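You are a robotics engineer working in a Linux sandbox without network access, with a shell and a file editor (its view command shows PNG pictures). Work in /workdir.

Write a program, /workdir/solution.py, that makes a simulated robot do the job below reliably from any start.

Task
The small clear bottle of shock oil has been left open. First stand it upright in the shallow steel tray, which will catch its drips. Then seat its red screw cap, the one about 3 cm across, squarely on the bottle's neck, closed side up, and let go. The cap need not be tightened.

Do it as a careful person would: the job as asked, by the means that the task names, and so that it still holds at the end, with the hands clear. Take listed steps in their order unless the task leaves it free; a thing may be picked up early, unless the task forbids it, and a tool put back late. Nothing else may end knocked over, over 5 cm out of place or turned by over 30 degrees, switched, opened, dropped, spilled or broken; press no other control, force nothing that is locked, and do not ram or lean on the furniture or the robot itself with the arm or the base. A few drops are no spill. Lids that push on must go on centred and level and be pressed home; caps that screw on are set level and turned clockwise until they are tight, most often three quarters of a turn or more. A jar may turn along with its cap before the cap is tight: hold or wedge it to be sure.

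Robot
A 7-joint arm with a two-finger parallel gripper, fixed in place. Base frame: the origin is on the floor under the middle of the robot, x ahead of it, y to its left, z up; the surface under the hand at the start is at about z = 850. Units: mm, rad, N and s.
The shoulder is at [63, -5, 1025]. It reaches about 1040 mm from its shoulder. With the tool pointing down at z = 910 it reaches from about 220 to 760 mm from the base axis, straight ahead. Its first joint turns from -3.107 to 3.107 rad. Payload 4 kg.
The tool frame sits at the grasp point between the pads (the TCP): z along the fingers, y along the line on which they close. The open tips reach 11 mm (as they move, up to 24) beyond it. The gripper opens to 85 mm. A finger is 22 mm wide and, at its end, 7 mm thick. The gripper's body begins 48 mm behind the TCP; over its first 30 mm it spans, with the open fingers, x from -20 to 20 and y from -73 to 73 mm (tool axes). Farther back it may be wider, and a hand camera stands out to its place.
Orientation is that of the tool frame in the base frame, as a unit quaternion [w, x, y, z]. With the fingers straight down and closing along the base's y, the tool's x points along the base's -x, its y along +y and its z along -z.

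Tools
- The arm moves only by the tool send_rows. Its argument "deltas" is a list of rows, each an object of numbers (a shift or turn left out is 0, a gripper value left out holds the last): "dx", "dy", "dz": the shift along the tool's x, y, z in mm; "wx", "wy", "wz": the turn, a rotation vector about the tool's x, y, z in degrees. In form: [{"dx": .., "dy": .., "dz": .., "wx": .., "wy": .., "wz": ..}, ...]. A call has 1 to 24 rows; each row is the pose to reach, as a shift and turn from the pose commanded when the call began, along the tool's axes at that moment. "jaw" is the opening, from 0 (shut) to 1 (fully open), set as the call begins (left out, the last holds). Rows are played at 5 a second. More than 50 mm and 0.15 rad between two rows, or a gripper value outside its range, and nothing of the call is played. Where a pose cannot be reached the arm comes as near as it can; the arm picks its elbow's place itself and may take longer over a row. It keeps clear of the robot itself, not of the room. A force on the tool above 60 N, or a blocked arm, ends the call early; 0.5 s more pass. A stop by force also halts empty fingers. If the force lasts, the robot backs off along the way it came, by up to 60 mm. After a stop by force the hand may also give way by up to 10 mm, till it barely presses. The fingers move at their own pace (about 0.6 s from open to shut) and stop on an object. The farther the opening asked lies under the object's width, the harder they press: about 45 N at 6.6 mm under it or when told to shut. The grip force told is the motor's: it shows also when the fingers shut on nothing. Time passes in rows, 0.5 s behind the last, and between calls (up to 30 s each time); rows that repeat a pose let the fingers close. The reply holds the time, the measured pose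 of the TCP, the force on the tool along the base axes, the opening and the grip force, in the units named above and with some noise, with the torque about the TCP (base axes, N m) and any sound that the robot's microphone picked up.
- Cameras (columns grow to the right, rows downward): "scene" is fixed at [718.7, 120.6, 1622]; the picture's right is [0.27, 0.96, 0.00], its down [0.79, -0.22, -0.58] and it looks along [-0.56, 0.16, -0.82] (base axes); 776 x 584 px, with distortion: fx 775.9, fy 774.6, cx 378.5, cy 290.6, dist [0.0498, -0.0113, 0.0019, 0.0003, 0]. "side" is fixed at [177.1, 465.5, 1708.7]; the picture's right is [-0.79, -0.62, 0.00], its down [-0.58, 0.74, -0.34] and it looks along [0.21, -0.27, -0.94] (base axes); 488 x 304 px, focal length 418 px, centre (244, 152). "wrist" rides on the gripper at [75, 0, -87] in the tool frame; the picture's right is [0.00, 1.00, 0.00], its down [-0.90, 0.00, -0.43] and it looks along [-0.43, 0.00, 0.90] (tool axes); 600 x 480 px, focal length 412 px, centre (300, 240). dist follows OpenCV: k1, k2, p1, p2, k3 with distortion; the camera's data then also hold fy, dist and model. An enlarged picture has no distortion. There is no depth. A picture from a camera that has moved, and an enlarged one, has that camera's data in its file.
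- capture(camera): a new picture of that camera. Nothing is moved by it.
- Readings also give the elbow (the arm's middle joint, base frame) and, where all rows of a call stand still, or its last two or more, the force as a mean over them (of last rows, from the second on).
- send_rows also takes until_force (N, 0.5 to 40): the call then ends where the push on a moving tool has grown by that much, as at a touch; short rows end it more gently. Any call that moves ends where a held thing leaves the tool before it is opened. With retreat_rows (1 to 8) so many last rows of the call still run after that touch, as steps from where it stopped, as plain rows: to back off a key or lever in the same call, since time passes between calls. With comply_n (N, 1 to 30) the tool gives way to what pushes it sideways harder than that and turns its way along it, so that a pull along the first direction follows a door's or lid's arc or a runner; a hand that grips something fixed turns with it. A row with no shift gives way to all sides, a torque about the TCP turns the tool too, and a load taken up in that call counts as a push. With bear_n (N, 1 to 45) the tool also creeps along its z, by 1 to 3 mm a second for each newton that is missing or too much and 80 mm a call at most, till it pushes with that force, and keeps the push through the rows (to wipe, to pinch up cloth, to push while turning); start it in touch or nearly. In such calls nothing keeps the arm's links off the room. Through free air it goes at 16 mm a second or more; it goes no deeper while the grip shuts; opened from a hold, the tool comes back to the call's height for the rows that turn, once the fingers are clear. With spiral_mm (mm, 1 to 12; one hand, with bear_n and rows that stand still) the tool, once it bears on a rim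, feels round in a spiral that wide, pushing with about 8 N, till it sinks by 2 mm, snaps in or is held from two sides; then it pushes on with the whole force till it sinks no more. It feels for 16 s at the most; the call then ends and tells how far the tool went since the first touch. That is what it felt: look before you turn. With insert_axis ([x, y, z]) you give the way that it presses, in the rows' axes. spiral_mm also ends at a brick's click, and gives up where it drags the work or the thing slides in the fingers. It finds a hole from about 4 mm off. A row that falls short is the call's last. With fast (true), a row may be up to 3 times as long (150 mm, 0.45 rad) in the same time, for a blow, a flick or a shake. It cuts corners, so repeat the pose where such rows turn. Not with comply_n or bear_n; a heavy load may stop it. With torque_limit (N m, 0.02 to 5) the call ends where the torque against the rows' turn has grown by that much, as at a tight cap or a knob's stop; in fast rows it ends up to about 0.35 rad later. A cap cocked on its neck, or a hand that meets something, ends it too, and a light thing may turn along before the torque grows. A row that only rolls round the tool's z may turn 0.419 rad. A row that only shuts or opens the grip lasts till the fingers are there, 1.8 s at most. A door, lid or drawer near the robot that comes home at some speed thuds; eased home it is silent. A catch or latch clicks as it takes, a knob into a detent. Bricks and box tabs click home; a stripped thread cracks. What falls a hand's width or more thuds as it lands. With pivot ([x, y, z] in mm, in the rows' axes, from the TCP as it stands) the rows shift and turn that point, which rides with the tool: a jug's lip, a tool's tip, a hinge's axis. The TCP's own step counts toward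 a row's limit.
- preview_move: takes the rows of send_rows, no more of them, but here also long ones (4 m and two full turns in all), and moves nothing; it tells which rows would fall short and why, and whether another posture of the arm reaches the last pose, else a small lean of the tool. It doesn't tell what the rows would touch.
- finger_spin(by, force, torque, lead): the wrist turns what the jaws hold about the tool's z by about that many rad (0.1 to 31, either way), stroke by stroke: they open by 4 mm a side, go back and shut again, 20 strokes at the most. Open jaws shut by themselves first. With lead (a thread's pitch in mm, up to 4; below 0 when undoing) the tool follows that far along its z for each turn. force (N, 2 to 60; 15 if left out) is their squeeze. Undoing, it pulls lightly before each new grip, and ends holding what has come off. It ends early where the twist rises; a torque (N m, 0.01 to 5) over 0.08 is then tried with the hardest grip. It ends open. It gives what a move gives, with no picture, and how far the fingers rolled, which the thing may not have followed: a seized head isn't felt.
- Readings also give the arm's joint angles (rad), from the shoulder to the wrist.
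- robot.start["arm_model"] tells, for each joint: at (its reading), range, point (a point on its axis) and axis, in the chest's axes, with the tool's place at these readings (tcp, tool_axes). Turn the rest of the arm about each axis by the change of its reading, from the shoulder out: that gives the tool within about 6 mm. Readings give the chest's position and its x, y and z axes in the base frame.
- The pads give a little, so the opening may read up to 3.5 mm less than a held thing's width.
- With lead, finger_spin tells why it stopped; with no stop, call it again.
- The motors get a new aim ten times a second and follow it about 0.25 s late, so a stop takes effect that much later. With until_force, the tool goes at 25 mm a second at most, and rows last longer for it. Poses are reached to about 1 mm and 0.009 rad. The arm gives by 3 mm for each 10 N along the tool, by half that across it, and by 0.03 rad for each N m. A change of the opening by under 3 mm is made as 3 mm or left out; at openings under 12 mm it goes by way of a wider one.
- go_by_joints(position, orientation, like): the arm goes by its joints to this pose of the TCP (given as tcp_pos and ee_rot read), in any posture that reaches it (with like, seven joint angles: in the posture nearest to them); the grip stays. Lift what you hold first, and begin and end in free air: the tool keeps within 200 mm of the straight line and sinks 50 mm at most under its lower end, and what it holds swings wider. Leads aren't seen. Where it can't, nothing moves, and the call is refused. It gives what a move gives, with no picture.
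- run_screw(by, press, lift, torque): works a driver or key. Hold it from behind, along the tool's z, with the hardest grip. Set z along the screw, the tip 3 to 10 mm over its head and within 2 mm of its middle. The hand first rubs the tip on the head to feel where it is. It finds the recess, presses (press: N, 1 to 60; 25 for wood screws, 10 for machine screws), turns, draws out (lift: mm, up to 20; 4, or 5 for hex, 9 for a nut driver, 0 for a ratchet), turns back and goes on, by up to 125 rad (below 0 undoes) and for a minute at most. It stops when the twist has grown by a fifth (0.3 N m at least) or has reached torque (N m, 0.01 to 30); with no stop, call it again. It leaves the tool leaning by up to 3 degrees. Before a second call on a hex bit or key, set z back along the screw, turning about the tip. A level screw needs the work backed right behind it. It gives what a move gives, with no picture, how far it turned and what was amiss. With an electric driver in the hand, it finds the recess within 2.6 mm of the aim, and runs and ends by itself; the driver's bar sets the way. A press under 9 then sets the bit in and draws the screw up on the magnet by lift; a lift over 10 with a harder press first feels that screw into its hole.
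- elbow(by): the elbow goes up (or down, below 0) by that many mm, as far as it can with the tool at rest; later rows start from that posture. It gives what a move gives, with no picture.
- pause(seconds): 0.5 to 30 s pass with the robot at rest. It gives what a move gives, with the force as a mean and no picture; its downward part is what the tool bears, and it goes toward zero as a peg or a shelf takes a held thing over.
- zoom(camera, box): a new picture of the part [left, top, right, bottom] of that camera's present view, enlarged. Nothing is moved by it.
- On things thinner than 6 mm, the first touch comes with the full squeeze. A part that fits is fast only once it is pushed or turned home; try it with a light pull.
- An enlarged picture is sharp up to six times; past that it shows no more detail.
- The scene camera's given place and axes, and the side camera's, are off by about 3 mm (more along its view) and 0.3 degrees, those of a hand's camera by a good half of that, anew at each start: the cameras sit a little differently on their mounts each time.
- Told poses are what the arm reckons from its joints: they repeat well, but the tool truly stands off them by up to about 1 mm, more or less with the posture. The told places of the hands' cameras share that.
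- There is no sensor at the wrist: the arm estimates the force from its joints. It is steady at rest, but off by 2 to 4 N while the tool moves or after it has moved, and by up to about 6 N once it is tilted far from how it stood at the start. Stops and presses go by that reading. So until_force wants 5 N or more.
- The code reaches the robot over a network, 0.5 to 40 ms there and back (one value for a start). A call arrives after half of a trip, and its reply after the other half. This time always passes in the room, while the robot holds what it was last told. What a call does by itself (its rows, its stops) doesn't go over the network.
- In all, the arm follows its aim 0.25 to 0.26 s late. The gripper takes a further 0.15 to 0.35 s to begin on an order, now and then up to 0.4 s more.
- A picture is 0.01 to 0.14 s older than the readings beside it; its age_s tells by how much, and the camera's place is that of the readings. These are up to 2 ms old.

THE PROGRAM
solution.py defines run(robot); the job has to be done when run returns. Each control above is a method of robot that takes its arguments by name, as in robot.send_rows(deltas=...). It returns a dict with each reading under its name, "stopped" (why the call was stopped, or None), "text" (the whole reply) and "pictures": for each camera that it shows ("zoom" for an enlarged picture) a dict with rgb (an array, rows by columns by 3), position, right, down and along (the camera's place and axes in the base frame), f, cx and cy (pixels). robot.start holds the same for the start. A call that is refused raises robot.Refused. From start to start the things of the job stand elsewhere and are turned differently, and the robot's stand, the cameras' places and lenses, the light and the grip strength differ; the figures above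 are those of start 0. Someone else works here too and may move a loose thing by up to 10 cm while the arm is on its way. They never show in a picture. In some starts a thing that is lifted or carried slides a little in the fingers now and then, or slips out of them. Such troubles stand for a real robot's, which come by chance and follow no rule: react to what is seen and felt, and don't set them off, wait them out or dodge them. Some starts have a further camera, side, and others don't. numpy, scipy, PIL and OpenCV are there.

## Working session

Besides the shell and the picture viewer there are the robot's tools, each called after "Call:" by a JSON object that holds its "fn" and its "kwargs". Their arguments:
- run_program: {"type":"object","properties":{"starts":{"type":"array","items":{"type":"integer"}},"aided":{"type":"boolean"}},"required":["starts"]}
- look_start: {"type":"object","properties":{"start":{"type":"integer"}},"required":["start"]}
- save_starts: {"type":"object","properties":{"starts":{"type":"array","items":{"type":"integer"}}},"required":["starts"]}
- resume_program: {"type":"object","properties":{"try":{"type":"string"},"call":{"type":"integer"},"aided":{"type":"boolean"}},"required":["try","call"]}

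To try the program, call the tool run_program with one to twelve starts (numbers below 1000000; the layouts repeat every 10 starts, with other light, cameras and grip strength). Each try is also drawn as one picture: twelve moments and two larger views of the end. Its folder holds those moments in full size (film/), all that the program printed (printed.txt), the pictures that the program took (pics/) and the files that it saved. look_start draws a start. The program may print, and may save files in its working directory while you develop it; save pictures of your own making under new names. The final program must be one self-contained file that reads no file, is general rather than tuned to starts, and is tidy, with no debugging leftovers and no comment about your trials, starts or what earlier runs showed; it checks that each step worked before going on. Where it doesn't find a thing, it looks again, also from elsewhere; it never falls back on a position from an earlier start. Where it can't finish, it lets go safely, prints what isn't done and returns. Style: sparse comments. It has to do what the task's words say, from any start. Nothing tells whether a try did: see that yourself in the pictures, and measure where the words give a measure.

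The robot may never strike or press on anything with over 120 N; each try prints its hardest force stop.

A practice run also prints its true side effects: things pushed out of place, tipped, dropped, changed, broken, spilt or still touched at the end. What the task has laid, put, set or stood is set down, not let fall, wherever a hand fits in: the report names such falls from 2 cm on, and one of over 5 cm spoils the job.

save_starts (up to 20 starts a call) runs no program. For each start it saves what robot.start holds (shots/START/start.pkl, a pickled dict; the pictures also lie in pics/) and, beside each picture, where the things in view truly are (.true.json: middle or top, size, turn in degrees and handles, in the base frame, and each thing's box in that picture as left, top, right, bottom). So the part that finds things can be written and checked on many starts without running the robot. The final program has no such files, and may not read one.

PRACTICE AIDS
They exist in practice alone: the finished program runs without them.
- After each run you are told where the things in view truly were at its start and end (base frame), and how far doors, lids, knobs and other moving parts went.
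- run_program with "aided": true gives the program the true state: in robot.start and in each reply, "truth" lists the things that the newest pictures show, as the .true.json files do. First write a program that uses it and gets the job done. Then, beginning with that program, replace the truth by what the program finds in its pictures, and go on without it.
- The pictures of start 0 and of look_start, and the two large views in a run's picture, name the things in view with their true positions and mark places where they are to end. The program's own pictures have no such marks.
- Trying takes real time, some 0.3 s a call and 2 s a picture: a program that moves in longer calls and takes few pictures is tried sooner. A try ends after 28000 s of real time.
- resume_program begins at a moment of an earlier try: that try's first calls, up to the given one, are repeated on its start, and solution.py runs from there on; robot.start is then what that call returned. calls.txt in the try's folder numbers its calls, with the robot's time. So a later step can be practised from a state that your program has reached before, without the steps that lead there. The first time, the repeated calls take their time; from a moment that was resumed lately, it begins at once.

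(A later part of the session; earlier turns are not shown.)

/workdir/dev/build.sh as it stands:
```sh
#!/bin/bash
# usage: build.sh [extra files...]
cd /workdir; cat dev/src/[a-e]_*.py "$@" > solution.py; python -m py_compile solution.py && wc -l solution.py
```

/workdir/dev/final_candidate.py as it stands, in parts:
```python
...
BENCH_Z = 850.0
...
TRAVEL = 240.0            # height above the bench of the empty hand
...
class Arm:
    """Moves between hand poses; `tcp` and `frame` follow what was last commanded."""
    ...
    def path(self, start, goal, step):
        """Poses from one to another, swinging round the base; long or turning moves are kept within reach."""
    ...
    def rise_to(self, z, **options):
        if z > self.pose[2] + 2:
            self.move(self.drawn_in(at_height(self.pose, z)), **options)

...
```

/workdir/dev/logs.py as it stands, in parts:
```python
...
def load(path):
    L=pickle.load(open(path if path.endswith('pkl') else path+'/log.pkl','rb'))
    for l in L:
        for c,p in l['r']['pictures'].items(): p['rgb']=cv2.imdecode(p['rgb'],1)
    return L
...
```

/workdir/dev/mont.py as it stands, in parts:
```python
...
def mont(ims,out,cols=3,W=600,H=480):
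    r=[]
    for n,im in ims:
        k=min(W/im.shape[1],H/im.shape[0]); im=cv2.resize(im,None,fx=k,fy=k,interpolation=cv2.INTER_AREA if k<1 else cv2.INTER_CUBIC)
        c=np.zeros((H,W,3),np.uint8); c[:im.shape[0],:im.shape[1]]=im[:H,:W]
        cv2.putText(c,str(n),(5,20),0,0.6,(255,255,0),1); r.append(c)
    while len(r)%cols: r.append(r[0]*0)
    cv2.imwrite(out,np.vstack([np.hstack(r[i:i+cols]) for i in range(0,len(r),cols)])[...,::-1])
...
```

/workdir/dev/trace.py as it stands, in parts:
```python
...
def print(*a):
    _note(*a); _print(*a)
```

Call:
{"fn": "run_program", "kwargs": {"starts": [70110,81221,92332,13443,24554,35665,46776,57887,68998,79009]}}

```text
start 70110: the program ran to its end; ended at 86 s after 71 calls; force stops 0; side effects: none; picture: runs/029_start70110/film.png
truly, at the start (base frame, mm): shock oil bottle middle [455.0, 391.0, 906.0], turned -8.0 degrees; steel parts tray top [314.0, 399.0, 852.0], turned -45.0 degrees; lid middle [441.0, 159.0, 858.0], turned -45.0 degrees; steel parts tray middle [314.0, 399.0, 860.0], turned -45.0 degrees; front right wheel middle [644.0, 390.0, 966.0], turned to -0.0 degrees (shut 0.0, open 360.0); steering tie rod middle [670.0, 342.0, 957.0], turned to -0.0 degrees (shut 0.0, open 30.0)
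truly, at the end (base frame, mm): shock oil bottle middle [317.0, 398.0, 908.0], turned 5.0 degrees; steel parts tray top [314.0, 399.0, 852.0], turned -45.0 degrees; lid middle [317.0, 398.0, 963.0], turned 0.0 degrees; steel parts tray middle [314.0, 399.0, 860.0], turned -45.0 degrees; front right wheel middle [644.0, 390.0, 966.0], turned to -0.0 degrees (shut 0.0, open 360.0); steering tie rod middle [670.0, 342.0, 957.0], turned to -0.0 degrees (shut 0.0, open 30.0); cream pack balance plug middle [694.0, 446.0, 988.0], turned 10.0 degrees
truly, parts that move: front right wheel turns from 0 (shut) to 360 (open) degrees: -0 at the start, -0 to -0 on the way, -0 at the end; steering tie rod turns from 0 (shut) to 30 (open) degrees: -0 at the start, -0 to -0 on the way, -0 at the end; battery strap turns from 0 (shut) to 180 (open) degrees: 180 at the start, 180 to 180 on the way, 180 at the end; left steering knuckle turns from 0 (shut) to 28 (open) degrees: 0 at the start, 0 to 0 on the way, 0 at the end; front left wheel turns from 0 (shut) to 360 (open) degrees: -0 at the start, -0 to -0 on the way, -0 at the end; radio power switch slides from 0 (shut) to 10 (open) mm: 0 at the start, 0 to 0 on the way, 0 at the end
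Done: the bottle stands in the tray and its cap sits on the neck.

start 81221: the program ran to its end; ended at 110 s after 80 calls; force stops 0; side effects: none; picture: runs/029_start81221/film.png
truly, at the start (base frame, mm): shock oil bottle middle [501.0, 364.0, 906.0], turned -175.0 degrees; steel parts tray top [475.0, 490.0, 852.0], turned -45.0 degrees; lid middle [602.0, 249.0, 858.0], turned -45.0 degrees
truly, at the end (base frame, mm): shock oil bottle middle [475.0, 492.0, 908.0], turned -166.0 degrees; steel parts tray top [475.0, 490.0, 852.0], turned -45.0 degrees; lid middle [475.0, 492.0, 963.0], turned -20.0 degrees; steel parts tray middle [475.0, 490.0, 860.0], turned -45.0 degrees; front right wheel middle [714.0, 390.0, 966.0], turned to -0.0 degrees (shut 0.0, open 360.0); battery strap middle [773.0, 465.0, 1003.0], turned to 180.0 degrees (shut 0.0, open 180.0); cream pack plug middle [776.0, 483.0, 1009.0], turned 142.0 degrees; steering tie rod middle [741.0, 342.0, 957.0], turned to -0.0 degrees (shut 0.0, open 30.0); radio power switch middle [513.0, 768.0, 892.0], slid to 0.0 (shut 0.0, open 10.0); steering stick middle [572.0, 762.0, 913.0], turned to -0.0 degrees (shut 0.0, open 25.0); pack wire middle [791.0, 460.0, 1002.0]; pack wire middle [794.0, 463.0, 1003.0]; light kit lead middle [727.0, 395.0, 859.0], turned -45.0 degrees; crawler battery socket middle [795.0, 452.0, 948.0], turned 135.0 degrees; radio transmitter middle [540.0, 795.0, 869.0], turned -45.0 degrees; throttle stick middle [507.0, 828.0, 913.0], turned to 0.0 degrees (shut 0.0, open 25.0)
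truly, parts that move: front right wheel turns from 0 (shut) to 360 (open) degrees: -0 at the start, -0 to -0 on the way, -0 at the end; battery strap turns from 0 (shut) to 180 (open) degrees: 180 at the start, 180 to 180 on the way, 180 at the end; steering tie rod turns from 0 (shut) to 30 (open) degrees: -0 at the start, -0 to -0 on the way, -0 at the end; radio power switch slides from 0 (shut) to 10 (open) mm: 0 at the start, 0 to 0 on the way, 0 at the end; front left wheel turns from 0 (shut) to 360 (open) degrees: -0 at the start, -0 to -0 on the way, -0 at the end; left steering knuckle turns from 0 (shut) to 28 (open) degrees: 0 at the start, 0 to 0 on the way, 0 at the end; steering stick turns from 0 (shut) to 25 (open) degrees: -0 at the start, -0 to -0 on the way, -0 at the end; charger mode key slides from 0 (shut) to 1 (open) mm: -0 at the start, -0 to -0 on the way, -0 at the end
Done: the bottle stands in the tray and its cap sits on the neck.

start 92332: the program ran to its end; ended at 112 s after 93 calls; force stops 0; side effects: none; picture: runs/029_start92332/film.png
truly, at the start (base frame, mm): shock oil bottle middle [571.0, 392.0, 906.0], turned 38.0 degrees; steel parts tray top [363.0, 448.0, 852.0], turned -45.0 degrees; lid middle [490.0, 207.0, 858.0], turned -45.0 degrees; steel parts tray middle [363.0, 448.0, 860.0], turned -45.0 degrees
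truly, at the end (base frame, mm): shock oil bottle middle [360.0, 449.0, 908.0], turned 56.0 degrees; steel parts tray top [363.0, 448.0, 852.0], turned -45.0 degrees; lid middle [360.0, 449.0, 963.0], turned -15.0 degrees; steel parts tray middle [363.0, 448.0, 860.0], turned -45.0 degrees; front right wheel middle [679.0, 425.0, 966.0], turned to -0.0 degrees (shut 0.0, open 360.0); steering tie rod middle [706.0, 377.0, 957.0], turned to -0.0 degrees (shut 0.0, open 30.0); cream pack balance plug middle [730.0, 481.0, 988.0], turned 10.0 degrees; battery strap middle [738.0, 500.0, 1003.0], turned to 180.0 degrees (shut 0.0, open 180.0); balance wire middle [743.0, 475.0, 995.0]; cream pack plug middle [741.0, 518.0, 1009.0], turned 141.0 degrees; balance wire middle [745.0, 472.0, 996.0]; balance wire middle [746.0, 476.0, 996.0]; light kit lead middle [692.0, 430.0, 859.0], turned -45.0 degrees
truly, parts that move: front right wheel turns from 0 (shut) to 360 (open) degrees: -0 at the start, -0 to -0 on the way, -0 at the end; steering tie rod turns from 0 (shut) to 30 (open) degrees: -0 at the start, -0 to -0 on the way, -0 at the end; battery strap turns from 0 (shut) to 180 (open) degrees: 180 at the start, 180 to 180 on the way, 180 at the end; front left wheel turns from 0 (shut) to 360 (open) degrees: -0 at the start, -0 to -0 on the way, -0 at the end; steering servo arm turns from 0 (shut) to 30 (open) degrees: 0 at the start, 0 to 0 on the way, 0 at the end; steering stick turns from 0 (shut) to 25 (open) degrees: -0 at the start, -0 to -0 on the way, -0 at the end
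Looking again: stopped in row 4: the held thing left the tool; the commanded pose is now the measured one
Done: the bottle stands in the tray and its cap sits on the neck.

start 13443: the program ran to its end; ended at 109 s after 76 calls; force stops 0; side effects: none; picture: runs/029_start13443/film.png
truly, at the start (base frame, mm): shock oil bottle middle [633.0, 120.0, 906.0], turned -132.0 degrees; steel parts tray top [527.0, 470.0, 852.0], turned -45.0 degrees; lid middle [654.0, 230.0, 858.0], turned -45.0 degrees
truly, at the end (base frame, mm): shock oil bottle middle [525.0, 469.0, 908.0], turned -99.0 degrees; steel parts tray top [527.0, 470.0, 852.0], turned -45.0 degrees; lid middle [525.0, 469.0, 963.0], turned -18.0 degrees; steel parts tray middle [527.0, 470.0, 860.0], turned -45.0 degrees; front right wheel middle [750.0, 354.0, 966.0], turned to -0.0 degrees (shut 0.0, open 360.0); right steering knuckle middle [757.0, 347.0, 963.0], turned to 0.0 degrees (shut 0.0, open 28.0); radio power switch middle [549.0, 733.0, 892.0], slid to 0.0 (shut 0.0, open 10.0); steering stick middle [608.0, 727.0, 913.0], turned to -0.0 degrees (shut 0.0, open 25.0); steering tie rod middle [777.0, 306.0, 957.0], turned to -0.0 degrees (shut 0.0, open 30.0); steering servo arm middle [783.0, 311.0, 962.0], turned to 0.0 degrees (shut 0.0, open 30.0); radio transmitter middle [575.0, 759.0, 869.0], turned -45.0 degrees; light kit lead middle [763.0, 359.0, 859.0], turned -45.0 degrees; throttle stick middle [543.0, 792.0, 913.0], turned to 0.0 degrees (shut 0.0, open 25.0); crawler chassis middle [844.0, 377.0, 967.0], turned -45.0 degrees; rear right wheel middle [860.0, 464.0, 966.0], turned to -0.0 degrees (shut 0.0, open 360.0); cleaning brush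 middle [339.0, 764.0, 867.0], turned 35.0 degrees
truly, parts that move: front right wheel turns from 0 (shut) to 360 (open) degrees: -0 at the start, -0 to -0 on the way, -0 at the end; right steering knuckle turns from 0 (shut) to 28 (open) degrees: 0 at the start, 0 to 0 on the way, 0 at the end; radio power switch slides from 0 (shut) to 10 (open) mm: 0 at the start, 0 to 0 on the way, 0 at the end; steering stick turns from 0 (shut) to 25 (open) degrees: -0 at the start, -0 to -0 on the way, -0 at the end; steering tie rod turns from 0 (shut) to 30 (open) degrees: -0 at the start, -0 to -0 on the way, -0 at the end; steering servo arm turns from 0 (shut) to 30 (open) degrees: 0 at the start, 0 to 0 on the way, 0 at the end; throttle stick turns from 0 (shut) to 25 (open) degrees: 0 at the start, 0 to 0 on the way, 0 at the end; battery strap turns from 0 (shut) to 180 (open) degrees: 180 at the start, 180 to 180 on the way, 180 at the end
Done: the bottle stands in the tray and its cap sits on the neck.

start 24554: the program ran to its end; ended at 84 s after 69 calls; force stops 0; side effects: none; picture: runs/029_start24554/film.png
truly, at the start (base frame, mm): shock oil bottle middle [452.0, 246.0, 906.0], turned -107.0 degrees; steel parts tray top [343.0, 357.0, 852.0], turned -45.0 degrees; lid middle [470.0, 117.0, 858.0], turned -45.0 degrees; steel parts tray middle [343.0, 357.0, 860.0], turned -45.0 degrees
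truly, at the end (base frame, mm): shock oil bottle middle [341.0, 357.0, 908.0], turned -87.0 degrees; steel parts tray top [343.0, 357.0, 852.0], turned -45.0 degrees; lid middle [341.0, 357.0, 963.0], turned -9.0 degrees; steel parts tray middle [343.0, 357.0, 860.0], turned -45.0 degrees; front right wheel middle [679.0, 354.0, 966.0], turned to -0.0 degrees (shut 0.0, open 360.0)
truly, parts that move: front right wheel turns from 0 (shut) to 360 (open) degrees: -0 at the start, -0 to -0 on the way, -0 at the end; steering tie rod turns from 0 (shut) to 30 (open) degrees: -0 at the start, -0 to -0 on the way, -0 at the end; front left wheel turns from 0 (shut) to 360 (open) degrees: -0 at the start, -0 to -0 on the way, -0 at the end; rear right wheel turns from 0 (shut) to 360 (open) degrees: -0 at the start, -0 to -0 on the way, -0 at the end; rear axle turns from 0 (shut) to 11 (open) degrees: 9 at the start, 9 to 9 on the way, 9 at the end; steering stick turns from 0 (shut) to 25 (open) degrees: -0 at the start, -0 to -0 on the way, -0 at the end
Done: the bottle stands in the tray and its cap sits on the neck.

start 35665: the program ran to its end; ended at 110 s after 91 calls; force stops 0; side effects: none; picture: runs/029_start35665/film.png
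truly, at the start (base frame, mm): shock oil bottle middle [544.0, 460.0, 906.0], turned 108.0 degrees; steel parts tray top [379.0, 393.0, 852.0], turned -45.0 degrees; lid middle [506.0, 153.0, 858.0], turned -45.0 degrees; steel parts tray middle [379.0, 393.0, 860.0], turned -45.0 degrees
truly, at the end (base frame, mm): shock oil bottle middle [379.0, 395.0, 908.0], turned 124.0 degrees; steel parts tray top [379.0, 393.0, 852.0], turned -45.0 degrees; lid middle [379.0, 395.0, 963.0], turned -12.0 degrees; steel parts tray middle [379.0, 393.0, 860.0], turned -45.0 degrees; front right wheel middle [714.0, 390.0, 966.0], turned to -0.0 degrees (shut 0.0, open 360.0); right steering knuckle middle [722.0, 382.0, 963.0], turned to 0.0 degrees (shut 0.0, open 28.0); steering tie rod middle [741.0, 342.0, 957.0], turned to -0.0 degrees (shut 0.0, open 30.0); steering servo arm middle [747.0, 346.0, 962.0], turned to 0.0 degrees (shut 0.0, open 30.0)
truly, parts that move: front right wheel turns from 0 (shut) to 360 (open) degrees: -0 at the start, -0 to -0 on the way, -0 at the end; right steering knuckle turns from 0 (shut) to 28 (open) degrees: 0 at the start, 0 to 0 on the way, 0 at the end; steering tie rod turns from 0 (shut) to 30 (open) degrees: -0 at the start, -0 to -0 on the way, -0 at the end; steering servo arm turns from 0 (shut) to 30 (open) degrees: 0 at the start, 0 to 0 on the way, 0 at the end; battery strap turns from 0 (shut) to 180 (open) degrees: 180 at the start, 180 to 180 on the way, 180 at the end; front left wheel turns from 0 (shut) to 360 (open) degrees: -0 at the start, -0 to -0 on the way, -0 at the end; steering stick turns from 0 (shut) to 25 (open) degrees: -0 at the start, -0 to -0 on the way, -0 at the end; radio power switch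 slides from 0 (shut) to 10 (open) mm: 0 at the start, 0 to 0 on the way, 0 at the end
Looking again: stopped in row 3: the arm was blocked (arm near the robot's body); the commanded pose is now the measured one
Looking again: stopped in row 4: the held thing left the tool; the commanded pose is now the measured one
Done: the bottle stands in the tray and its cap sits on the neck.

start 46776: the program ran to its end; ended at 99 s after 82 calls; force stops 0; side effects: none; picture: runs/029_start46776/film.png
truly, at the start (base frame, mm): shock oil bottle middle [503.0, 306.0, 906.0], turned -76.0 degrees; steel parts tray top [493.0, 508.0, 852.0], turned -45.0 degrees; lid middle [621.0, 268.0, 858.0], turned -45.0 degrees
truly, at the end (base frame, mm): shock oil bottle middle [494.0, 509.0, 908.0], turned -61.0 degrees; steel parts tray top [493.0, 508.0, 852.0], turned -45.0 degrees; lid middle [494.0, 509.0, 963.0], turned -22.0 degrees; steel parts tray middle [493.0, 508.0, 860.0], turned -45.0 degrees; front right wheel middle [714.0, 390.0, 966.0], turned to -0.0 degrees (shut 0.0, open 360.0); right steering knuckle middle [722.0, 382.0, 963.0], turned to 0.0 degrees (shut 0.0, open 28.0); battery strap middle [773.0, 465.0, 1003.0], turned to 180.0 degrees (shut 0.0, open 180.0); radio power switch middle [513.0, 768.0, 892.0], slid to 0.0 (shut 0.0, open 10.0); steering stick middle [572.0, 762.0, 913.0], turned to -0.0 degrees (shut 0.0, open 25.0); steering tie rod middle [741.0, 342.0, 957.0], turned to -0.0 degrees (shut 0.0, open 30.0); radio transmitter middle [540.0, 795.0, 869.0], turned -45.0 degrees; light kit lead middle [727.0, 395.0, 859.0], turned -45.0 degrees; throttle stick middle [507.0, 828.0, 913.0], turned to 0.0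 degrees (shut 0.0, open 25.0); battery pack middle [819.0, 422.0, 989.0], turned -45.0 degrees; crawler chassis middle [809.0, 412.0, 967.0], turned -45.0 degrees; cleaning brush middle [304.0, 799.0, 867.0], turned 35.0 degrees
truly, parts that move: front right wheel turns from 0 (shut) to 360 (open) degrees: -0 at the start, -0 to -0 on the way, -0 at the end; right steering knuckle turns from 0 (shut) to 28 (open) degrees: 0 at the start, 0 to 0 on the way, 0 at the end; battery strap turns from 0 (shut) to 180 (open) degrees: 180 at the start, 180 to 180 on the way, 180 at the end; steering stick turns from 0 (shut) to 25 (open) degrees: -0 at the start, -0 to -0 on the way, -0 at the end; steering tie rod turns from 0 (shut) to 30 (open) degrees: -0 at the start, -0 to -0 on the way, -0 at the end; throttle stick turns from 0 (shut) to 25 (open) degrees: 0 at the start, 0 to 0 on the way, 0 at the end; rear right wheel turns from 0 (shut) to 360 (open) degrees: -0 at the start, -0 to -0 on the way, -0 at the end; radio power switch slides from 0 (shut) to 10 (open) mm: 0 at the start, 0 to 0 on the way, 0 at the end
Done: the bottle stands in the tray and its cap sits on the neck.

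start 57887: the program ran to its end; ended at 90 s after 83 calls; force stops 0; side effects: none; picture: runs/029_start57887/film.png
truly, at the start (base frame, mm): shock oil bottle middle [489.0, 439.0, 906.0], turned 14.0 degrees; steel parts tray top [367.0, 381.0, 852.0], turned -45.0 degrees; lid middle [494.0, 141.0, 858.0], turned -45.0 degrees; steel parts tray middle [367.0, 381.0, 860.0], turned -45.0 degrees; front right wheel middle [714.0, 390.0, 966.0], turned to -0.0 degrees (shut 0.0, open 360.0); steering tie rod middle [741.0, 342.0, 957.0], turned to -0.0 degrees (shut 0.0, open 30.0)
truly, at the end (base frame, mm): shock oil bottle middle [366.0, 384.0, 908.0], turned 19.0 degrees; steel parts tray top [367.0, 381.0, 852.0], turned -45.0 degrees; lid middle [366.0, 384.0, 963.0], turned -11.0 degrees; steel parts tray middle [367.0, 381.0, 860.0], turned -45.0 degrees; front right wheel middle [714.0, 390.0, 966.0], turned to -0.0 degrees (shut 0.0, open 360.0)
truly, parts that move: front right wheel turns from 0 (shut) to 360 (open) degrees: -0 at the start, -0 to -0 on the way, -0 at the end; steering tie rod turns from 0 (shut) to 30 (open) degrees: -0 at the start, -0 to -0 on the way, -0 at the end; battery strap turns from 0 (shut) to 180 (open) degrees: 180 at the start, 180 to 180 on the way, 180 at the end; front left wheel turns from 0 (shut) to 360 (open) degrees: -0 at the start, -0 to -0 on the way, -0 at the end
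Done: the bottle stands in the tray and its cap sits on the neck.

start 68998: the program ran to its end; ended at 97 s after 84 calls; force stops 0; side effects: none; picture: runs/029_start68998/film.png
truly, at the start (base frame, mm): shock oil bottle middle [443.0, 236.0, 906.0], turned 140.0 degrees; steel parts tray top [336.0, 421.0, 852.0], turned -45.0 degrees; lid middle [463.0, 180.0, 858.0], turned -45.0 degrees; steel parts tray middle [336.0, 421.0, 860.0], turned -45.0 degrees; front right wheel middle [644.0, 390.0, 966.0], turned to -0.0 degrees (shut 0.0, open 360.0); right steering knuckle middle [651.0, 382.0, 963.0], turned to 0.0 degrees (shut 0.0, open 28.0); steering tie rod middle [670.0, 342.0, 957.0], turned to -0.0 degrees (shut 0.0, open 30.0); steering servo arm middle [676.0, 346.0, 962.0], turned to 0.0 degrees (shut 0.0, open 30.0); front left wheel middle [716.0, 317.0, 938.0], turned to -0.0 degrees (shut 0.0, open 360.0); light kit lead middle [656.0, 395.0, 859.0], turned -45.0 degrees; crawler chassis middle [738.0, 412.0, 967.0], turned -45.0 degrees
truly, at the end (base frame, mm): shock oil bottle middle [335.0, 420.0, 908.0], turned 165.0 degrees; steel parts tray top [336.0, 421.0, 852.0], turned -45.0 degrees; lid middle [335.0, 420.0, 963.0], turned -13.0 degrees; steel parts tray middle [336.0, 421.0, 860.0], turned -45.0 degrees; front right wheel middle [644.0, 390.0, 966.0], turned to -0.0 degrees (shut 0.0, open 360.0); right steering knuckle middle [651.0, 382.0, 963.0], turned to 0.0 degrees (shut 0.0, open 28.0); steering tie rod middle [670.0, 342.0, 957.0], turned to -0.0 degrees (shut 0.0, open 30.0); steering servo arm middle [676.0, 346.0, 962.0], turned to 0.0 degrees (shut 0.0, open 30.0)
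truly, parts that move: front right wheel turns from 0 (shut) to 360 (open) degrees: -0 at the start, -0 to -0 on the way, -0 at the end; right steering knuckle turns from 0 (shut) to 28 (open) degrees: 0 at the start, 0 to 0 on the way, 0 at the end; steering tie rod turns from 0 (shut) to 30 (open) degrees: -0 at the start, -0 to -0 on the way, -0 at the end; steering servo arm turns from 0 (shut) to 30 (open) degrees: 0 at the start, 0 to 0 on the way, 0 at the end; front left wheel turns from 0 (shut) to 360 (open) degrees: -0 at the start, -0 to -0 on the way, -0 at the end; left steering knuckle turns from 0 (shut) to 28 (open) degrees: 0 at the start, 0 to 0 on the way, 0 at the end; rear left wheel turns from 0 (shut) to 360 (open) degrees: -0 at the start, -0 to -0 on the way, -0 at the end; radio power switch slides from 0 (shut) to 10 (open) mm: 0 at the start, 0 to 0 on the way, 0 at the end
Done: the bottle stands in the tray and its cap sits on the neck.

start 79009: the program ran to its end; ended at 95 s after 81 calls; force stops 0; side effects: none; picture: runs/029_start79009/film.png
truly, at the start (base frame, mm): shock oil bottle middle [457.0, 328.0, 906.0], turned 62.0 degrees; steel parts tray top [435.0, 521.0, 852.0], turned -45.0 degrees; lid middle [563.0, 280.0, 858.0], turned -45.0 degrees; steering tie rod middle [670.0, 342.0, 957.0], turned to -0.0 degrees (shut 0.0, open 30.0); front right wheel middle [644.0, 390.0, 966.0], turned to -0.0 degrees (shut 0.0, open 360.0); front left wheel middle [716.0, 317.0, 938.0], turned to -0.0 degrees (shut 0.0, open 360.0)
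truly, at the end (base frame, mm): shock oil bottle middle [435.0, 520.0, 908.0], turned 77.0 degrees; steel parts tray top [435.0, 521.0, 852.0], turned -45.0 degrees; lid middle [435.0, 520.0, 963.0], turned -21.0 degrees; steel parts tray middle [435.0, 521.0, 860.0], turned -45.0 degrees; front right wheel middle [644.0, 390.0, 966.0], turned to -0.0 degrees (shut 0.0, open 360.0); cream pack plug middle [705.0, 483.0, 1009.0], turned 142.0 degrees; cream pack balance plug middle [694.0, 446.0, 988.0], turned 10.0 degrees; battery strap middle [703.0, 465.0, 1003.0], turned to 180.0 degrees (shut 0.0, open 180.0); balance wire middle [707.0, 440.0, 995.0]; balance wire middle [709.0, 437.0, 996.0]; balance wire middle [711.0, 441.0, 996.0]; steering stick middle [502.0, 762.0, 913.0], turned to -0.0 degrees (shut 0.0, open 25.0); radio power switch middle [442.0, 768.0, 892.0], slid to 0.0 (shut 0.0, open 10.0); pack wire middle [721.0, 460.0, 1002.0]; pack wire middle [724.0, 463.0, 1003.0]; steering tie rod middle [670.0, 342.0, 957.0], turned to -0.0 degrees (shut 0.0, open 30.0)
truly, parts that move: steering tie rod turns from 0 (shut) to 30 (open) degrees: -0 at the start, -0 to -0 on the way, -0 at the end; front right wheel turns from 0 (shut) to 360 (open) degrees: -0 at the start, -0 to -0 on the way, -0 at the end; front left wheel turns from 0 (shut) to 360 (open) degrees: -0 at the start, -0 to -0 on the way, -0 at the end; left steering knuckle turns from 0 (shut) to 28 (open) degrees: 0 at the start, 0 to 0 on the way, 0 at the end; battery strap turns from 0 (shut) to 180 (open) degrees: 180 at the start, 180 to 180 on the way, 180 at the end; steering stick turns from 0 (shut) to 25 (open) degrees: -0 at the start, -0 to -0 on the way, -0 at the end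; radio power switch slides from 0 (shut) to 10 (open) mm: 0 at the start, 0 to 0 on the way, 0 at the end; steering servo arm turns from 0 (shut) to 30 (open) degrees: 0 at the start, 0 to 0 on the way, 0 at the end
Done: the bottle stands in the tray and its cap sits on the neck.
```

```bash
cd /workdir; head -30 runs/029_start35665/calls.txt; ls runs/029_start35665/pics | head -20; grep -l "blocked" runs/*/printed.txt
```

```text
1 2.0 s send_rows
2 3.0 s pause
3 4.4 s send_rows
4 4.4 s capture
5 4.5 s capture
6 4.6 s capture
7 15.3 s send_rows
8 15.3 s capture
9 15.7 s capture
10 15.8 s capture
11 15.8 s capture
12 20.1 s send_rows
13 20.1 s capture
14 20.2 s zoom
15 21.6 s send_rows
16 22.8 s send_rows
17 27.3 s send_rows
18 27.3 s capture
19 27.4 s zoom
20 28.4 s send_rows
21 30.7 s send_rows
22 32.1 s send_rows
23 33.5 s send_rows
24 34.5 s pause
25 36.0 s send_rows
26 37.8 s send_rows
27 38.9 s send_rows
28 40.0 s send_rows
29 41.9 s send_rows
30 42.0 s capture
000_scene.json
000_scene.png
000_side.json
000_side.png
000_wrist.json
000_wrist.png
004_scene.json
004_scene.png
005_wrist.json
005_wrist.png
006_side.json
006_side.png
009_wrist.json
009_wrist.png
010_scene.json
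010_scene.png
011_wrist.json
011_wrist.png
012_side.json
012_side.png
runs/029_start35665/printed.txt
```

View /workdir/runs/029_start35665/film.png

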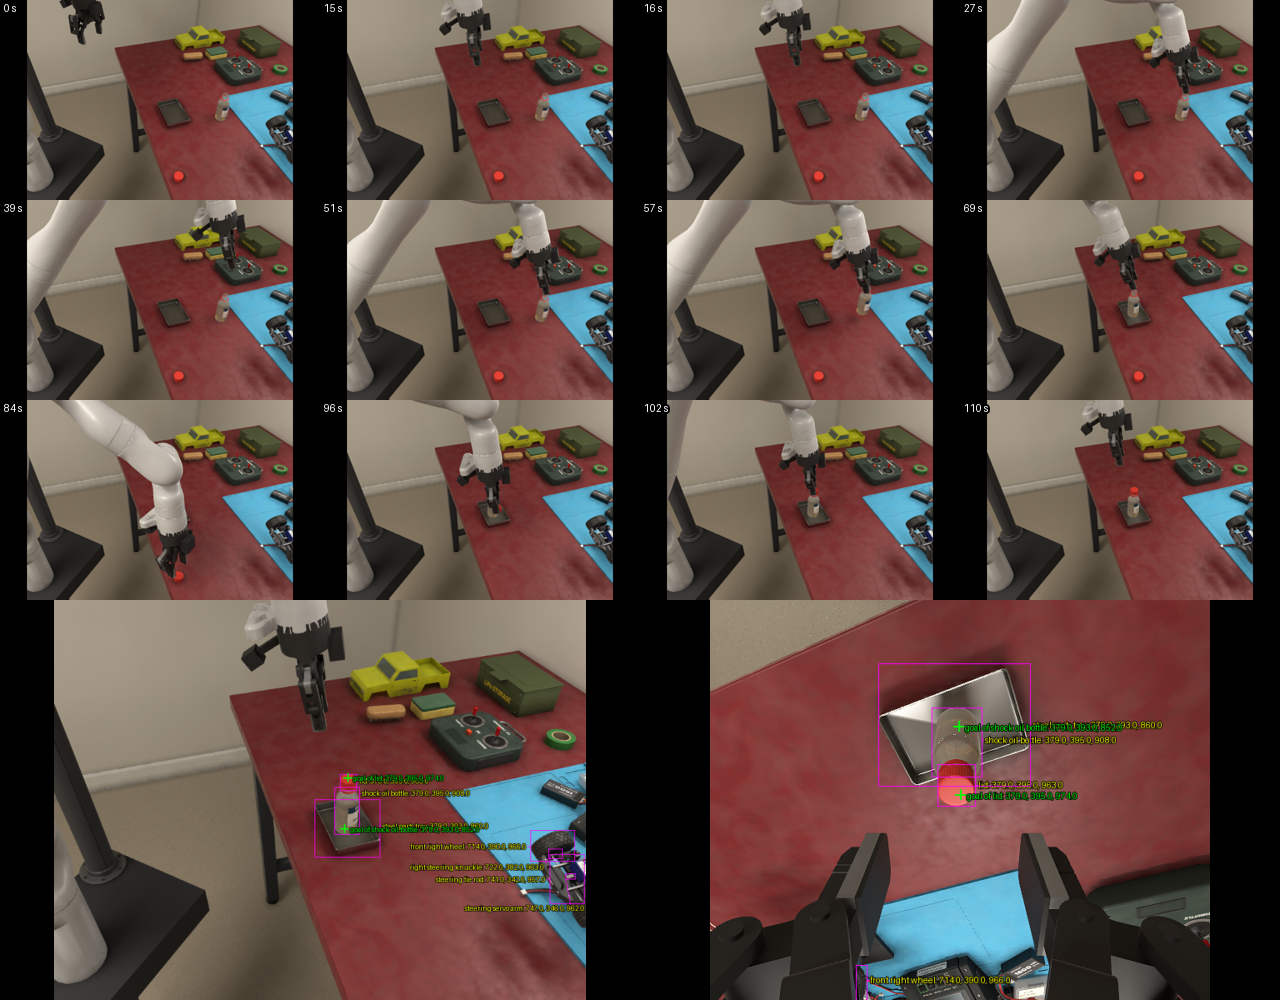

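Call:
{"fn": "save_starts", "kwargs": {"starts": [35665]}}

```text
shots/35665: start.pkl, pics/000_scene.true.json, pics/000_wrist.true.json, pics/000_side.true.json
```

```bash
cd /workdir; python - <<'EOF'
import pickle,glob,numpy as np
np.set_printoptions(precision=2,suppress=True,linewidth=200)
for f in sorted(glob.glob('shots/*/start.pkl'), key=lambda s:int(s.split('/')[1])):
    s=pickle.load(open(f,'rb'))
    print(f.split('/')[1], s['tcp_pos'], s['ee_rot'], s['joint angles'], s['elbow'], 'side' in s['pictures'], np.round(s['pictures']['scene']['position']), np.round(s['pictures']['side']['position']) if 'side' in s['pictures'] else '')
EOF
```

```text
0 [386.5, 248.8, 1136.9] [0.0, -0.001, 1.0, 0.001] [0.539, 0.237, -0.145, 1.299, 0.033, 1.609, 2.463] [147.2, 46.1, 1434.0] True [ 719.  121. 1622.] [ 177.  466. 1709.]
1 [62.8, 370.6, 1119.3] [0.0, -0.001, 1.0, 0.0] [1.557, 0.134, -0.003, 1.477, 0.002, 1.531, 1.583] [66.1, 57.0, 1442.1] True [ 742.  -26. 1613.] [ 118.  351. 1768.]
2 [358.1, 115.1, 1157.7] [0.0, 0.0, 1.0, 0.0] [0.143, 0.021, -0.225, 1.482, 0.005, 1.639, 2.773] [68.0, -4.1, 1445.2] True [ 144.  862. 1459.] [ 542.  334. 1754.]
3 [352.9, -130.0, 1177.9] [0.0, 0.0, 1.0, 0.0] [-0.265, 0.017, 0.161, 1.419, -0.003, 1.705, -2.716] [67.1, -6.9, 1445.0] True [ -80.  561. 1563.] [ 636.   18. 1808.]
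4 [288.7, 318.0, 1131.0] [0.0, 0.0, 1.0, 0.0] [0.953, 0.185, 0.01, 1.381, -0.002, 1.578, 2.199] [108.9, 60.1, 1438.0] True [ 822. -176. 1394.] [ 622.    7. 2043.]
5 [216.8, 307.9, 1165.4] [0.0, 0.0, 1.0, 0.002] [1.121, 0.075, 0.028, 1.398, -0.003, 1.665, 2.049] [78.9, 26.1, 1443.9] True [ 705.  849. 1405.] [ 257.  200. 1767.]
6 [463.0, 235.9, 1134.7] [0.0, 0.0, 1.0, 0.0] [0.325, 0.398, -0.342, 1.1, 0.131, 1.665, 2.512] [213.9, 45.9, 1414.0] True [ 763. -127. 1539.] [ 224.  494. 1711.]
7 [470.9, 234.6, 1120.3] [0.0, 0.0, 1.0, 0.0] [0.305, 0.414, -0.36, 1.122, 0.141, 1.628, 2.513] [221.1, 45.0, 1411.0] True [ 949.  444. 1468.] [ 153.  412. 1718.]
8 [92.3, 410.5, 1116.1] [0.0, 0.0, 1.0, 0.0] [1.597, 0.23, 0.145, 1.368, -0.035, 1.545, 1.688] [63.0, 97.1, 1433.8] True [ 714.    4. 1561.] [  99.   37. 1714.]
9 [343.1, 248.2, 1081.8] [0.0, 0.0, 1.0, 0.0] [0.559, 0.166, -0.19, 1.564, 0.031, 1.415, 2.391] [121.0, 30.9, 1440.0] True [ 884.  253. 1576.] [ 276.  342. 1759.]
10 [372.9, 51.4, 1190.6] [0.0, 0.0, 1.0, 0.001] [2.065, -0.456, 1.229, 1.405, 0.449, 1.868, 2.41] [154.1, -154.2, 1405.1] True [  77.  769. 1464.] [ 167.  241. 1740.]
11 [294.4, 234.4, 1183.8] [0.001, -0.001, 1.0, 0.001] [0.787, 0.049, 0.007, 1.368, 0.0, 1.723, 2.363] [78.0, 10.9, 1445.0] True [ 690. -112. 1572.] [ 860.  341. 2026.]
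12 [376.2, -7.4, 1138.3] [0.0, 0.0, 1.0, 0.0] [1.908, -0.572, 1.168, 1.585, 0.534, 1.772, 2.454] [143.1, -207.1, 1381.9] True [-100.  592. 1519.] [ 322.  112. 1770.]
13 [212.1, 310.9, 1159.1] [0.001, 0.0, 1.0, 0.0] [1.091, 0.077, -0.024, 1.415, 0.003, 1.648, 2.026] [79.8, 26.1, 1444.0] True [ 914. -218. 1419.] [ 454.  475. 1752.]
14 [380.9, 257.6, 1129.9] [0.002, 0.0, 1.0, 0.0] [0.634, 0.234, -0.052, 1.321, 0.014, 1.585, 2.456] [141.0, 52.9, 1434.2] True [ 722.  244. 1623.] [ 273. -149. 2050.]
15 [376.3, 6.7, 1183.6] [0.001, -0.001, 1.0, 0.0] [1.885, -0.431, 1.244, 1.435, 0.422, 1.829, 2.587] [121.9, -159.0, 1410.0] True [-275.  823. 1699.] [ 620.  162. 1751.]
16 [376.1, 1.3, 1207.3] [0.0, 0.002, 1.0, 0.002] [1.852, -0.368, 1.297, 1.347, 0.37, 1.876, 2.681] [109.9, -136.8, 1419.0] True [1206. -238. 1675.] [ 346.  212. 1814.]
17 [382.0, 256.0, 1133.6] [0.0, 0.0, 1.0, 0.0] [0.63, 0.234, -0.051, 1.309, 0.012, 1.599, 2.463] [142.1, 52.9, 1433.9] True [ 578. -226. 1574.] [ 530.  386. 1747.]
18 [144.7, 347.3, 1146.8] [0.0, 0.0, 1.0, 0.0] [1.328, 0.103, 0.002, 1.428, 0.0, 1.611, 1.813] [75.9, 41.1, 1442.9] True [ 730.  355. 1596.] [ 496.   59. 2064.]
19 [396.2, 234.2, 1175.6] [0.0, 0.0, 1.0, 0.001] [0.473, 0.248, -0.187, 1.162, 0.045, 1.735, 2.494] [153.0, 42.2, 1433.1] True [  91.  732. 1563.] [ 495.   87. 1722.]
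35665 [62.6, 371.8, 1113.8] [0.0, 0.002, 1.0, 0.0] [1.555, 0.138, -0.005, 1.491, 0.0, 1.511, 1.578] [66.0, 58.2, 1442.0] True [ 635. -236. 1502.] [ 373.  597. 1766.]
```

```bash
cd /workdir; cat > dev/exp_first.py <<'EOF'


def run(robot):
    arm = Arm(robot)
    print(np.round(arm.pose, 1), robot.start["joint angles"])
    send = robot.send_rows
    class R:
        Refused = robot.Refused
        def send_rows(self, **k):
            r = send(**k); print([{a: round(b, 1) for a, b in d.items()} for d in k["deltas"]]); print(r["text"]); return r
        def pause(self, **k):
            r = robot.pause(**k); print("pause", r["tcp_pos"], r["joint angles"], r["force"]); return r
    arm.robot = R()
    for _ in range(2):
        try:
            arm.rise_to(BENCH_Z + TRAVEL + 50)
        except Setback as e:
            print("SETBACK", e)
    for c in robot.start["pictures"]:
        robot.capture(camera=c)
EOF
dev/build.sh dev/exp_first.py
```

```text
1075 solution.py
```

Call:
{"fn": "run_program", "kwargs": {"starts": [35665,1], "aided": true}}

```text
start 35665: the program ran to its end; ended at 4 s after 6 calls; force stops 0; side effects: none; picture: runs/031_start35665/film.png
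truly, at the start (base frame, mm): shock oil bottle middle [544.0, 460.0, 906.0], turned 108.0 degrees; steel parts tray top [379.0, 393.0, 852.0], turned -45.0 degrees; lid middle [506.0, 153.0, 858.0], turned -45.0 degrees; steel parts tray middle [379.0, 393.0, 860.0], turned -45.0 degrees
truly, at the end (base frame, mm): shock oil bottle middle [544.0, 460.0, 906.0], turned 108.0 degrees; steel parts tray top [379.0, 393.0, 852.0], turned -45.0 degrees; lid middle [506.0, 153.0, 858.0], turned -45.0 degrees; steel parts tray middle [379.0, 393.0, 860.0], turned -45.0 degrees
[ 6.2600e+01  3.7180e+02  1.0948e+03 -2.0000e-01 -0.0000e+00] [1.555, 0.138, -0.005, 1.491, 0.0, 1.511, 1.578]
[{'dx': -0.0, 'dy': 0.0, 'dz': -22.6, 'wx': 0.0, 'wy': 0.0, 'wz': -0.0}, {'dx': 0.0, 'dy': 0.0, 'dz': -45.2, 'wx': 0.0, 'wy': 0.0, 'wz': -0.0}, {'dx': 0.0, 'dy': 0.0, 'dz': -45.2, 'wx': 0.0, 'wy': 0.0, 'wz': -0.0}]
clock: 2.0
tcp_pos: [62.5, 371.7, 1141.8]
ee_rot: [0.0, 0.001, 1.0, 0.003]
force: [0.9, 0.5, 0.3]
moment: [-0.03, 0.18, -0.13]
gripper_width: 85.2
gripper_force: 0.0
joint angles: [1.258, 0.152, -0.367, 1.398, 0.054, 1.597, 1.52]
elbow: [84.1, 55.9, 1441.0]
joints allow a turn about the tool's z of: [1.571, -1.571]
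chest position: [-0.1, 0.0, 1024.8]
chest axes: [[1.0, 0.0, 0.0], [0.0, 1.0, 0.0], [0.0, 0.0, 1.0]]
stops so far: 1
stopped in row 3: the arm was blocked (arm near the robot's body); the commanded pose is now the measured one
pause [62.7, 371.7, 1141.2] [1.258, 0.152, -0.367, 1.398, 0.054, 1.597, 1.52] [0.9, 0.5, 0.3]
SETBACK stopped in row 3: the arm was blocked (arm near the robot's body); the commanded pose is now the measured one
[{'dx': 0.0, 'dy': 0.1, 'dz': -17.8, 'wx': 0.2, 'wy': 0.0, 'wz': 0.0}, {'dx': 0.0, 'dy': 0.1, 'dz': -17.8, 'wx': 0.2, 'wy': 0.0, 'wz': 0.0}]
clock: 3.9
tcp_pos: [62.6, 371.2, 1158.8]
ee_rot: [0.0, 0.001, 1.0, 0.002]
force: [1.0, -0.6, -1.2]
moment: [0.2, 0.13, -0.1]
gripper_width: 85.2
gripper_force: 0.0
joint angles: [1.258, 0.154, -0.368, 1.34, 0.056, 1.653, 1.52]
elbow: [84.9, 58.0, 1441.2]
joints allow a turn about the tool's z of: [0.175, -1.571]
the forearm leant on something, up to 9 N
chest position: [-0.1, 0.0, 1024.8]
chest axes: [[1.0, 0.0, 0.0], [0.0, 1.0, 0.0], [0.0, 0.0, 1.0]]
stops so far: 1

start 1: the program ran to its end; ended at 2 s after 4 calls; force stops 0; side effects: none; picture: runs/031_start1/film.png
truly, at the start (base frame, mm): shock oil bottle middle [501.0, 364.0, 906.0], turned -175.0 degrees; steel parts tray top [475.0, 490.0, 852.0], turned -45.0 degrees; lid middle [602.0, 249.0, 858.0], turned -45.0 degrees
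truly, at the end (base frame, mm): shock oil bottle middle [501.0, 364.0, 906.0], turned -175.0 degrees; steel parts tray top [475.0, 490.0, 852.0], turned -45.0 degrees; lid middle [602.0, 249.0, 858.0], turned -45.0 degrees
[6.2800e+01 3.7060e+02 1.1003e+03 1.0000e-01 0.0000e+00] [1.557, 0.134, -0.003, 1.477, 0.002, 1.531, 1.583]
[{'dx': -0.0, 'dy': -0.0, 'dz': -19.9, 'wx': 0.0, 'wy': 0.0, 'wz': -0.0}, {'dx': 0.0, 'dy': 0.0, 'dz': -39.7, 'wx': 0.0, 'wy': 0.0, 'wz': -0.0}, {'dx': 0.0, 'dy': 0.0, 'dz': -39.7, 'wx': 0.0, 'wy': 0.0, 'wz': -0.0}]
clock: 1.9
tcp_pos: [63.1, 370.7, 1159.2]
ee_rot: [0.0, -0.001, 1.0, 0.0]
force: [-0.1, 0.3, -0.8]
moment: [-0.06, -0.06, 0.04]
gripper_width: 85.2
gripper_force: 0.0
joint angles: [1.309, 0.152, -0.307, 1.339, 0.045, 1.658, 1.534]
elbow: [80.9, 57.9, 1441.0]
joints allow a turn about the tool's z of: [0.175, -1.571]
chest position: [0.0, -0.0, 1024.8]
chest axes: [[1.0, 0.0, 0.0], [0.0, 1.0, 0.0], [0.0, 0.0, 1.0]]
```

```bash
cd /workdir; ls runs/031_start35665/pics runs/031_start35665/film; cat dev/mont.py; python - <<'EOF'
import sys; sys.path.insert(0,'dev')
import cv2,glob
from mont import mont
ims=[(f.split('/')[-1],cv2.imread(f)[...,::-1].copy()) for f in sorted(glob.glob('runs/031_start35665/pics/*.png'))]
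mont(ims,'dev/a.png',3,600,450)
EOF
grep -l "leant" runs/*/printed.txt
```

```text
runs/031_start35665/film:
00_0s.png
01_0s.png
02_0s.png
03_4s.png
04_4s.png
05_4s.png
06_4s.png
07_4s.png
08_4s.png
09_4s.png
10_4s.png
11_4s.png

runs/031_start35665/pics:
000_scene.json
000_scene.png
000_side.json
000_side.png
000_wrist.json
000_wrist.png
004_scene.json
004_scene.png
005_wrist.json
005_wrist.png
006_side.json
006_side.png
import pickle,sys,cv2,numpy as np
def mont(ims,out,cols=3,W=600,H=480):
    r=[]
    for n,im in ims:
        k=min(W/im.shape[1],H/im.shape[0]); im=cv2.resize(im,None,fx=k,fy=k,interpolation=cv2.INTER_AREA if k<1 else cv2.INTER_CUBIC)
        c=np.zeros((H,W,3),np.uint8); c[:im.shape[0],:im.shape[1]]=im[:H,:W]
        cv2.putText(c,str(n),(5,20),0,0.6,(255,255,0),1); r.append(c)
    while len(r)%cols: r.append(r[0]*0)
    cv2.imwrite(out,np.vstack([np.hstack(r[i:i+cols]) for i in range(0,len(r),cols)])[...,::-1])
if __name__=='__main__':
    L=pickle.load(open(sys.argv[1],'rb'))
    sel=sys.argv[3:]
    for l in L: print(l['name'],l['pic']['rgb'].shape,l['pic']['f'],end='; ')
    mont([(l['name'],l['pic']['rgb']) for l in L if not sel or l['name'] in sel],sys.argv[2])
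runs/031_start35665/printed.txt
```

View /workdir/dev/a.png

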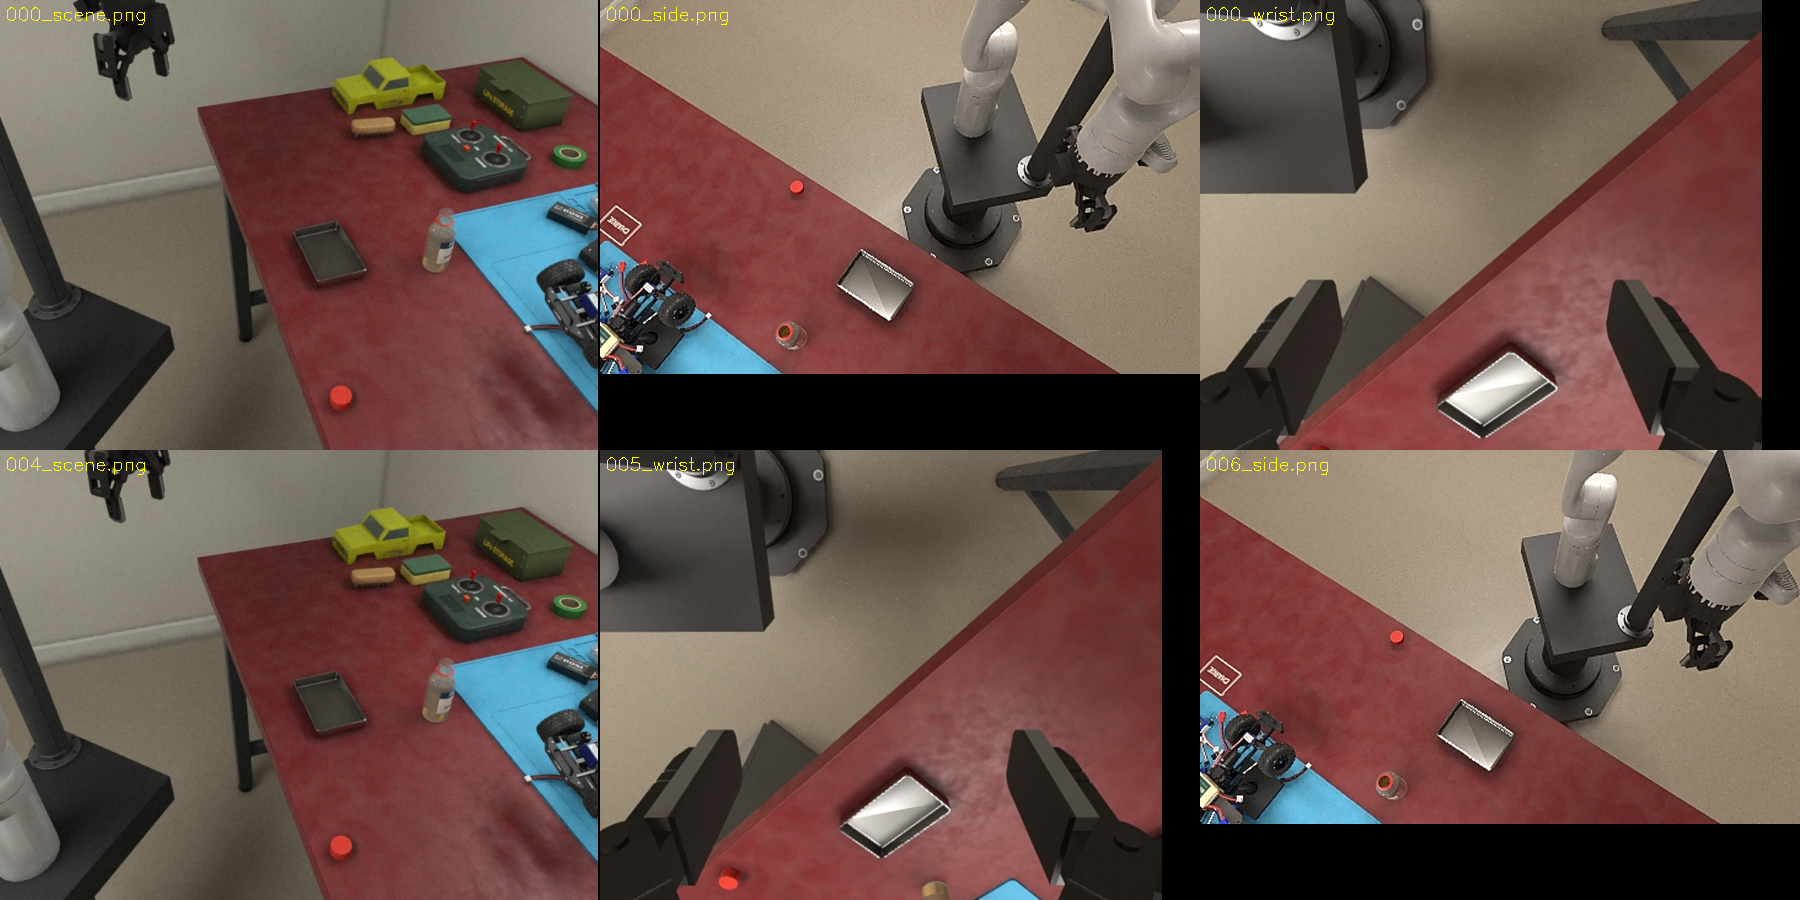

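```bash
cd /workdir; python - <<'EOF'
import pickle,glob,collections,re,numpy as np
known=('clock','tcp_pos','ee_rot','force','moment','gripper_','joint','elbow','chest','mean force','stops so far')
c=collections.Counter(); n=0
for f in sorted(glob.glob('runs/*/log.pkl')):
    try: L=pickle.load(open(f,'rb'))
    except Exception as e: continue
    n+=1
    for i,l in enumerate(L):
        t=l.get('r',{}).get('text','') if isinstance(l,dict) else ''
        if 'tcp_pos' not in l.get('r',{}): continue
        for x in t.split('\n'):
            if x and not x.startswith(known):
                c[re.sub(r'[-\d.]+','#',x)[:110]]+=1
                if 'leant' in x or 'blocked' in x or 'near the robot' in x:
                    r=l['r']; print(f.split('/')[1],i,'>'.join(l.get('where',[])[3:]),r['tcp_pos'],r['joint angles'],r['elbow'],x[:120])
print(n)
for k,v in c.most_common(30): print(v,k)
EOF
```

```text
016_start22 80 cap_bottle>_fetch>find>go_over>rise_to>move>play [478.0, 207.0, 1102.2] [2.142, 0.684, 1.974, 2.077, -0.583, 0.51, -0.056] [-74.0, 235.0, 1347.1] the upper arm leant on something, up to 25 N
112
297 stopped in row #: the force on the tool changed by as much as was asked; the commanded pose now lies on the ro
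55 out of reach, approached as far as the arm can: row # (row #: the arm would meet the robot's body; short by # 
39 out of reach, approached as far as the arm can: row # (row #: joint # at its end (# is at the shoulder); short
38 stopped in row #: the held thing left the tool; the commanded pose is now the measured one
6 heard: thud
3 heard: thud, thud
2 out of reach, approached as far as the arm can: row # (row #: joint #, # at its end (# is at the shoulder); sh
1 the upper arm leant on something, up to # N
```

```bash
cd /workdir; python - <<'EOF'
import pickle,glob,collections,re,numpy as np
for f in sorted(glob.glob('runs/*/log.pkl')):
    if f<'runs/019': continue
    L=pickle.load(open(f,'rb'))
    for i,l in enumerate(L):
        r=l.get('r',{})
        if 'tcp_pos' not in r: continue
        for x in r.get('text','').split('\n'):
            if x.startswith('out of reach'):
                p=r['tcp_pos']; print(f.split('/')[1],i,'>'.join(l['where'][-5:-2]),p,round(np.degrees(np.arctan2(p[1]+5,p[0]-63))),r['joint angles'][:3],x[48:150])
EOF
python - <<'EOF'
import json,numpy as np
for f,px in (('006_side',((1635-1200)/ (600/488),(622-450)/(600/488))),):
    c=json.load(open(f'/workdir/runs/031_start35665/pics/{f}.json')); print(c)
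    d=np.array(c['along'])+np.array(c['right'])*(px[0]-c['cx'])/c['f']+np.array(c['down'])*(px[1]-c['cy'])/c['f']
    o=np.array(c['position']); print(o+d*(740-o[2])/d[2])
EOF
```

```text
{'position': [372.9, 596.9, 1766.1], 'right': [-0.9799, 0.1993, 0.0], 'down': [0.1815, 0.8923, -0.4133], 'along': [-0.0824, -0.405, -0.9106], 'f': 377.2, 'cx': 244.0, 'cy': 152.0, 'age_s': 0.024}
[-54.15832438 167.37406528 740.        ]
```

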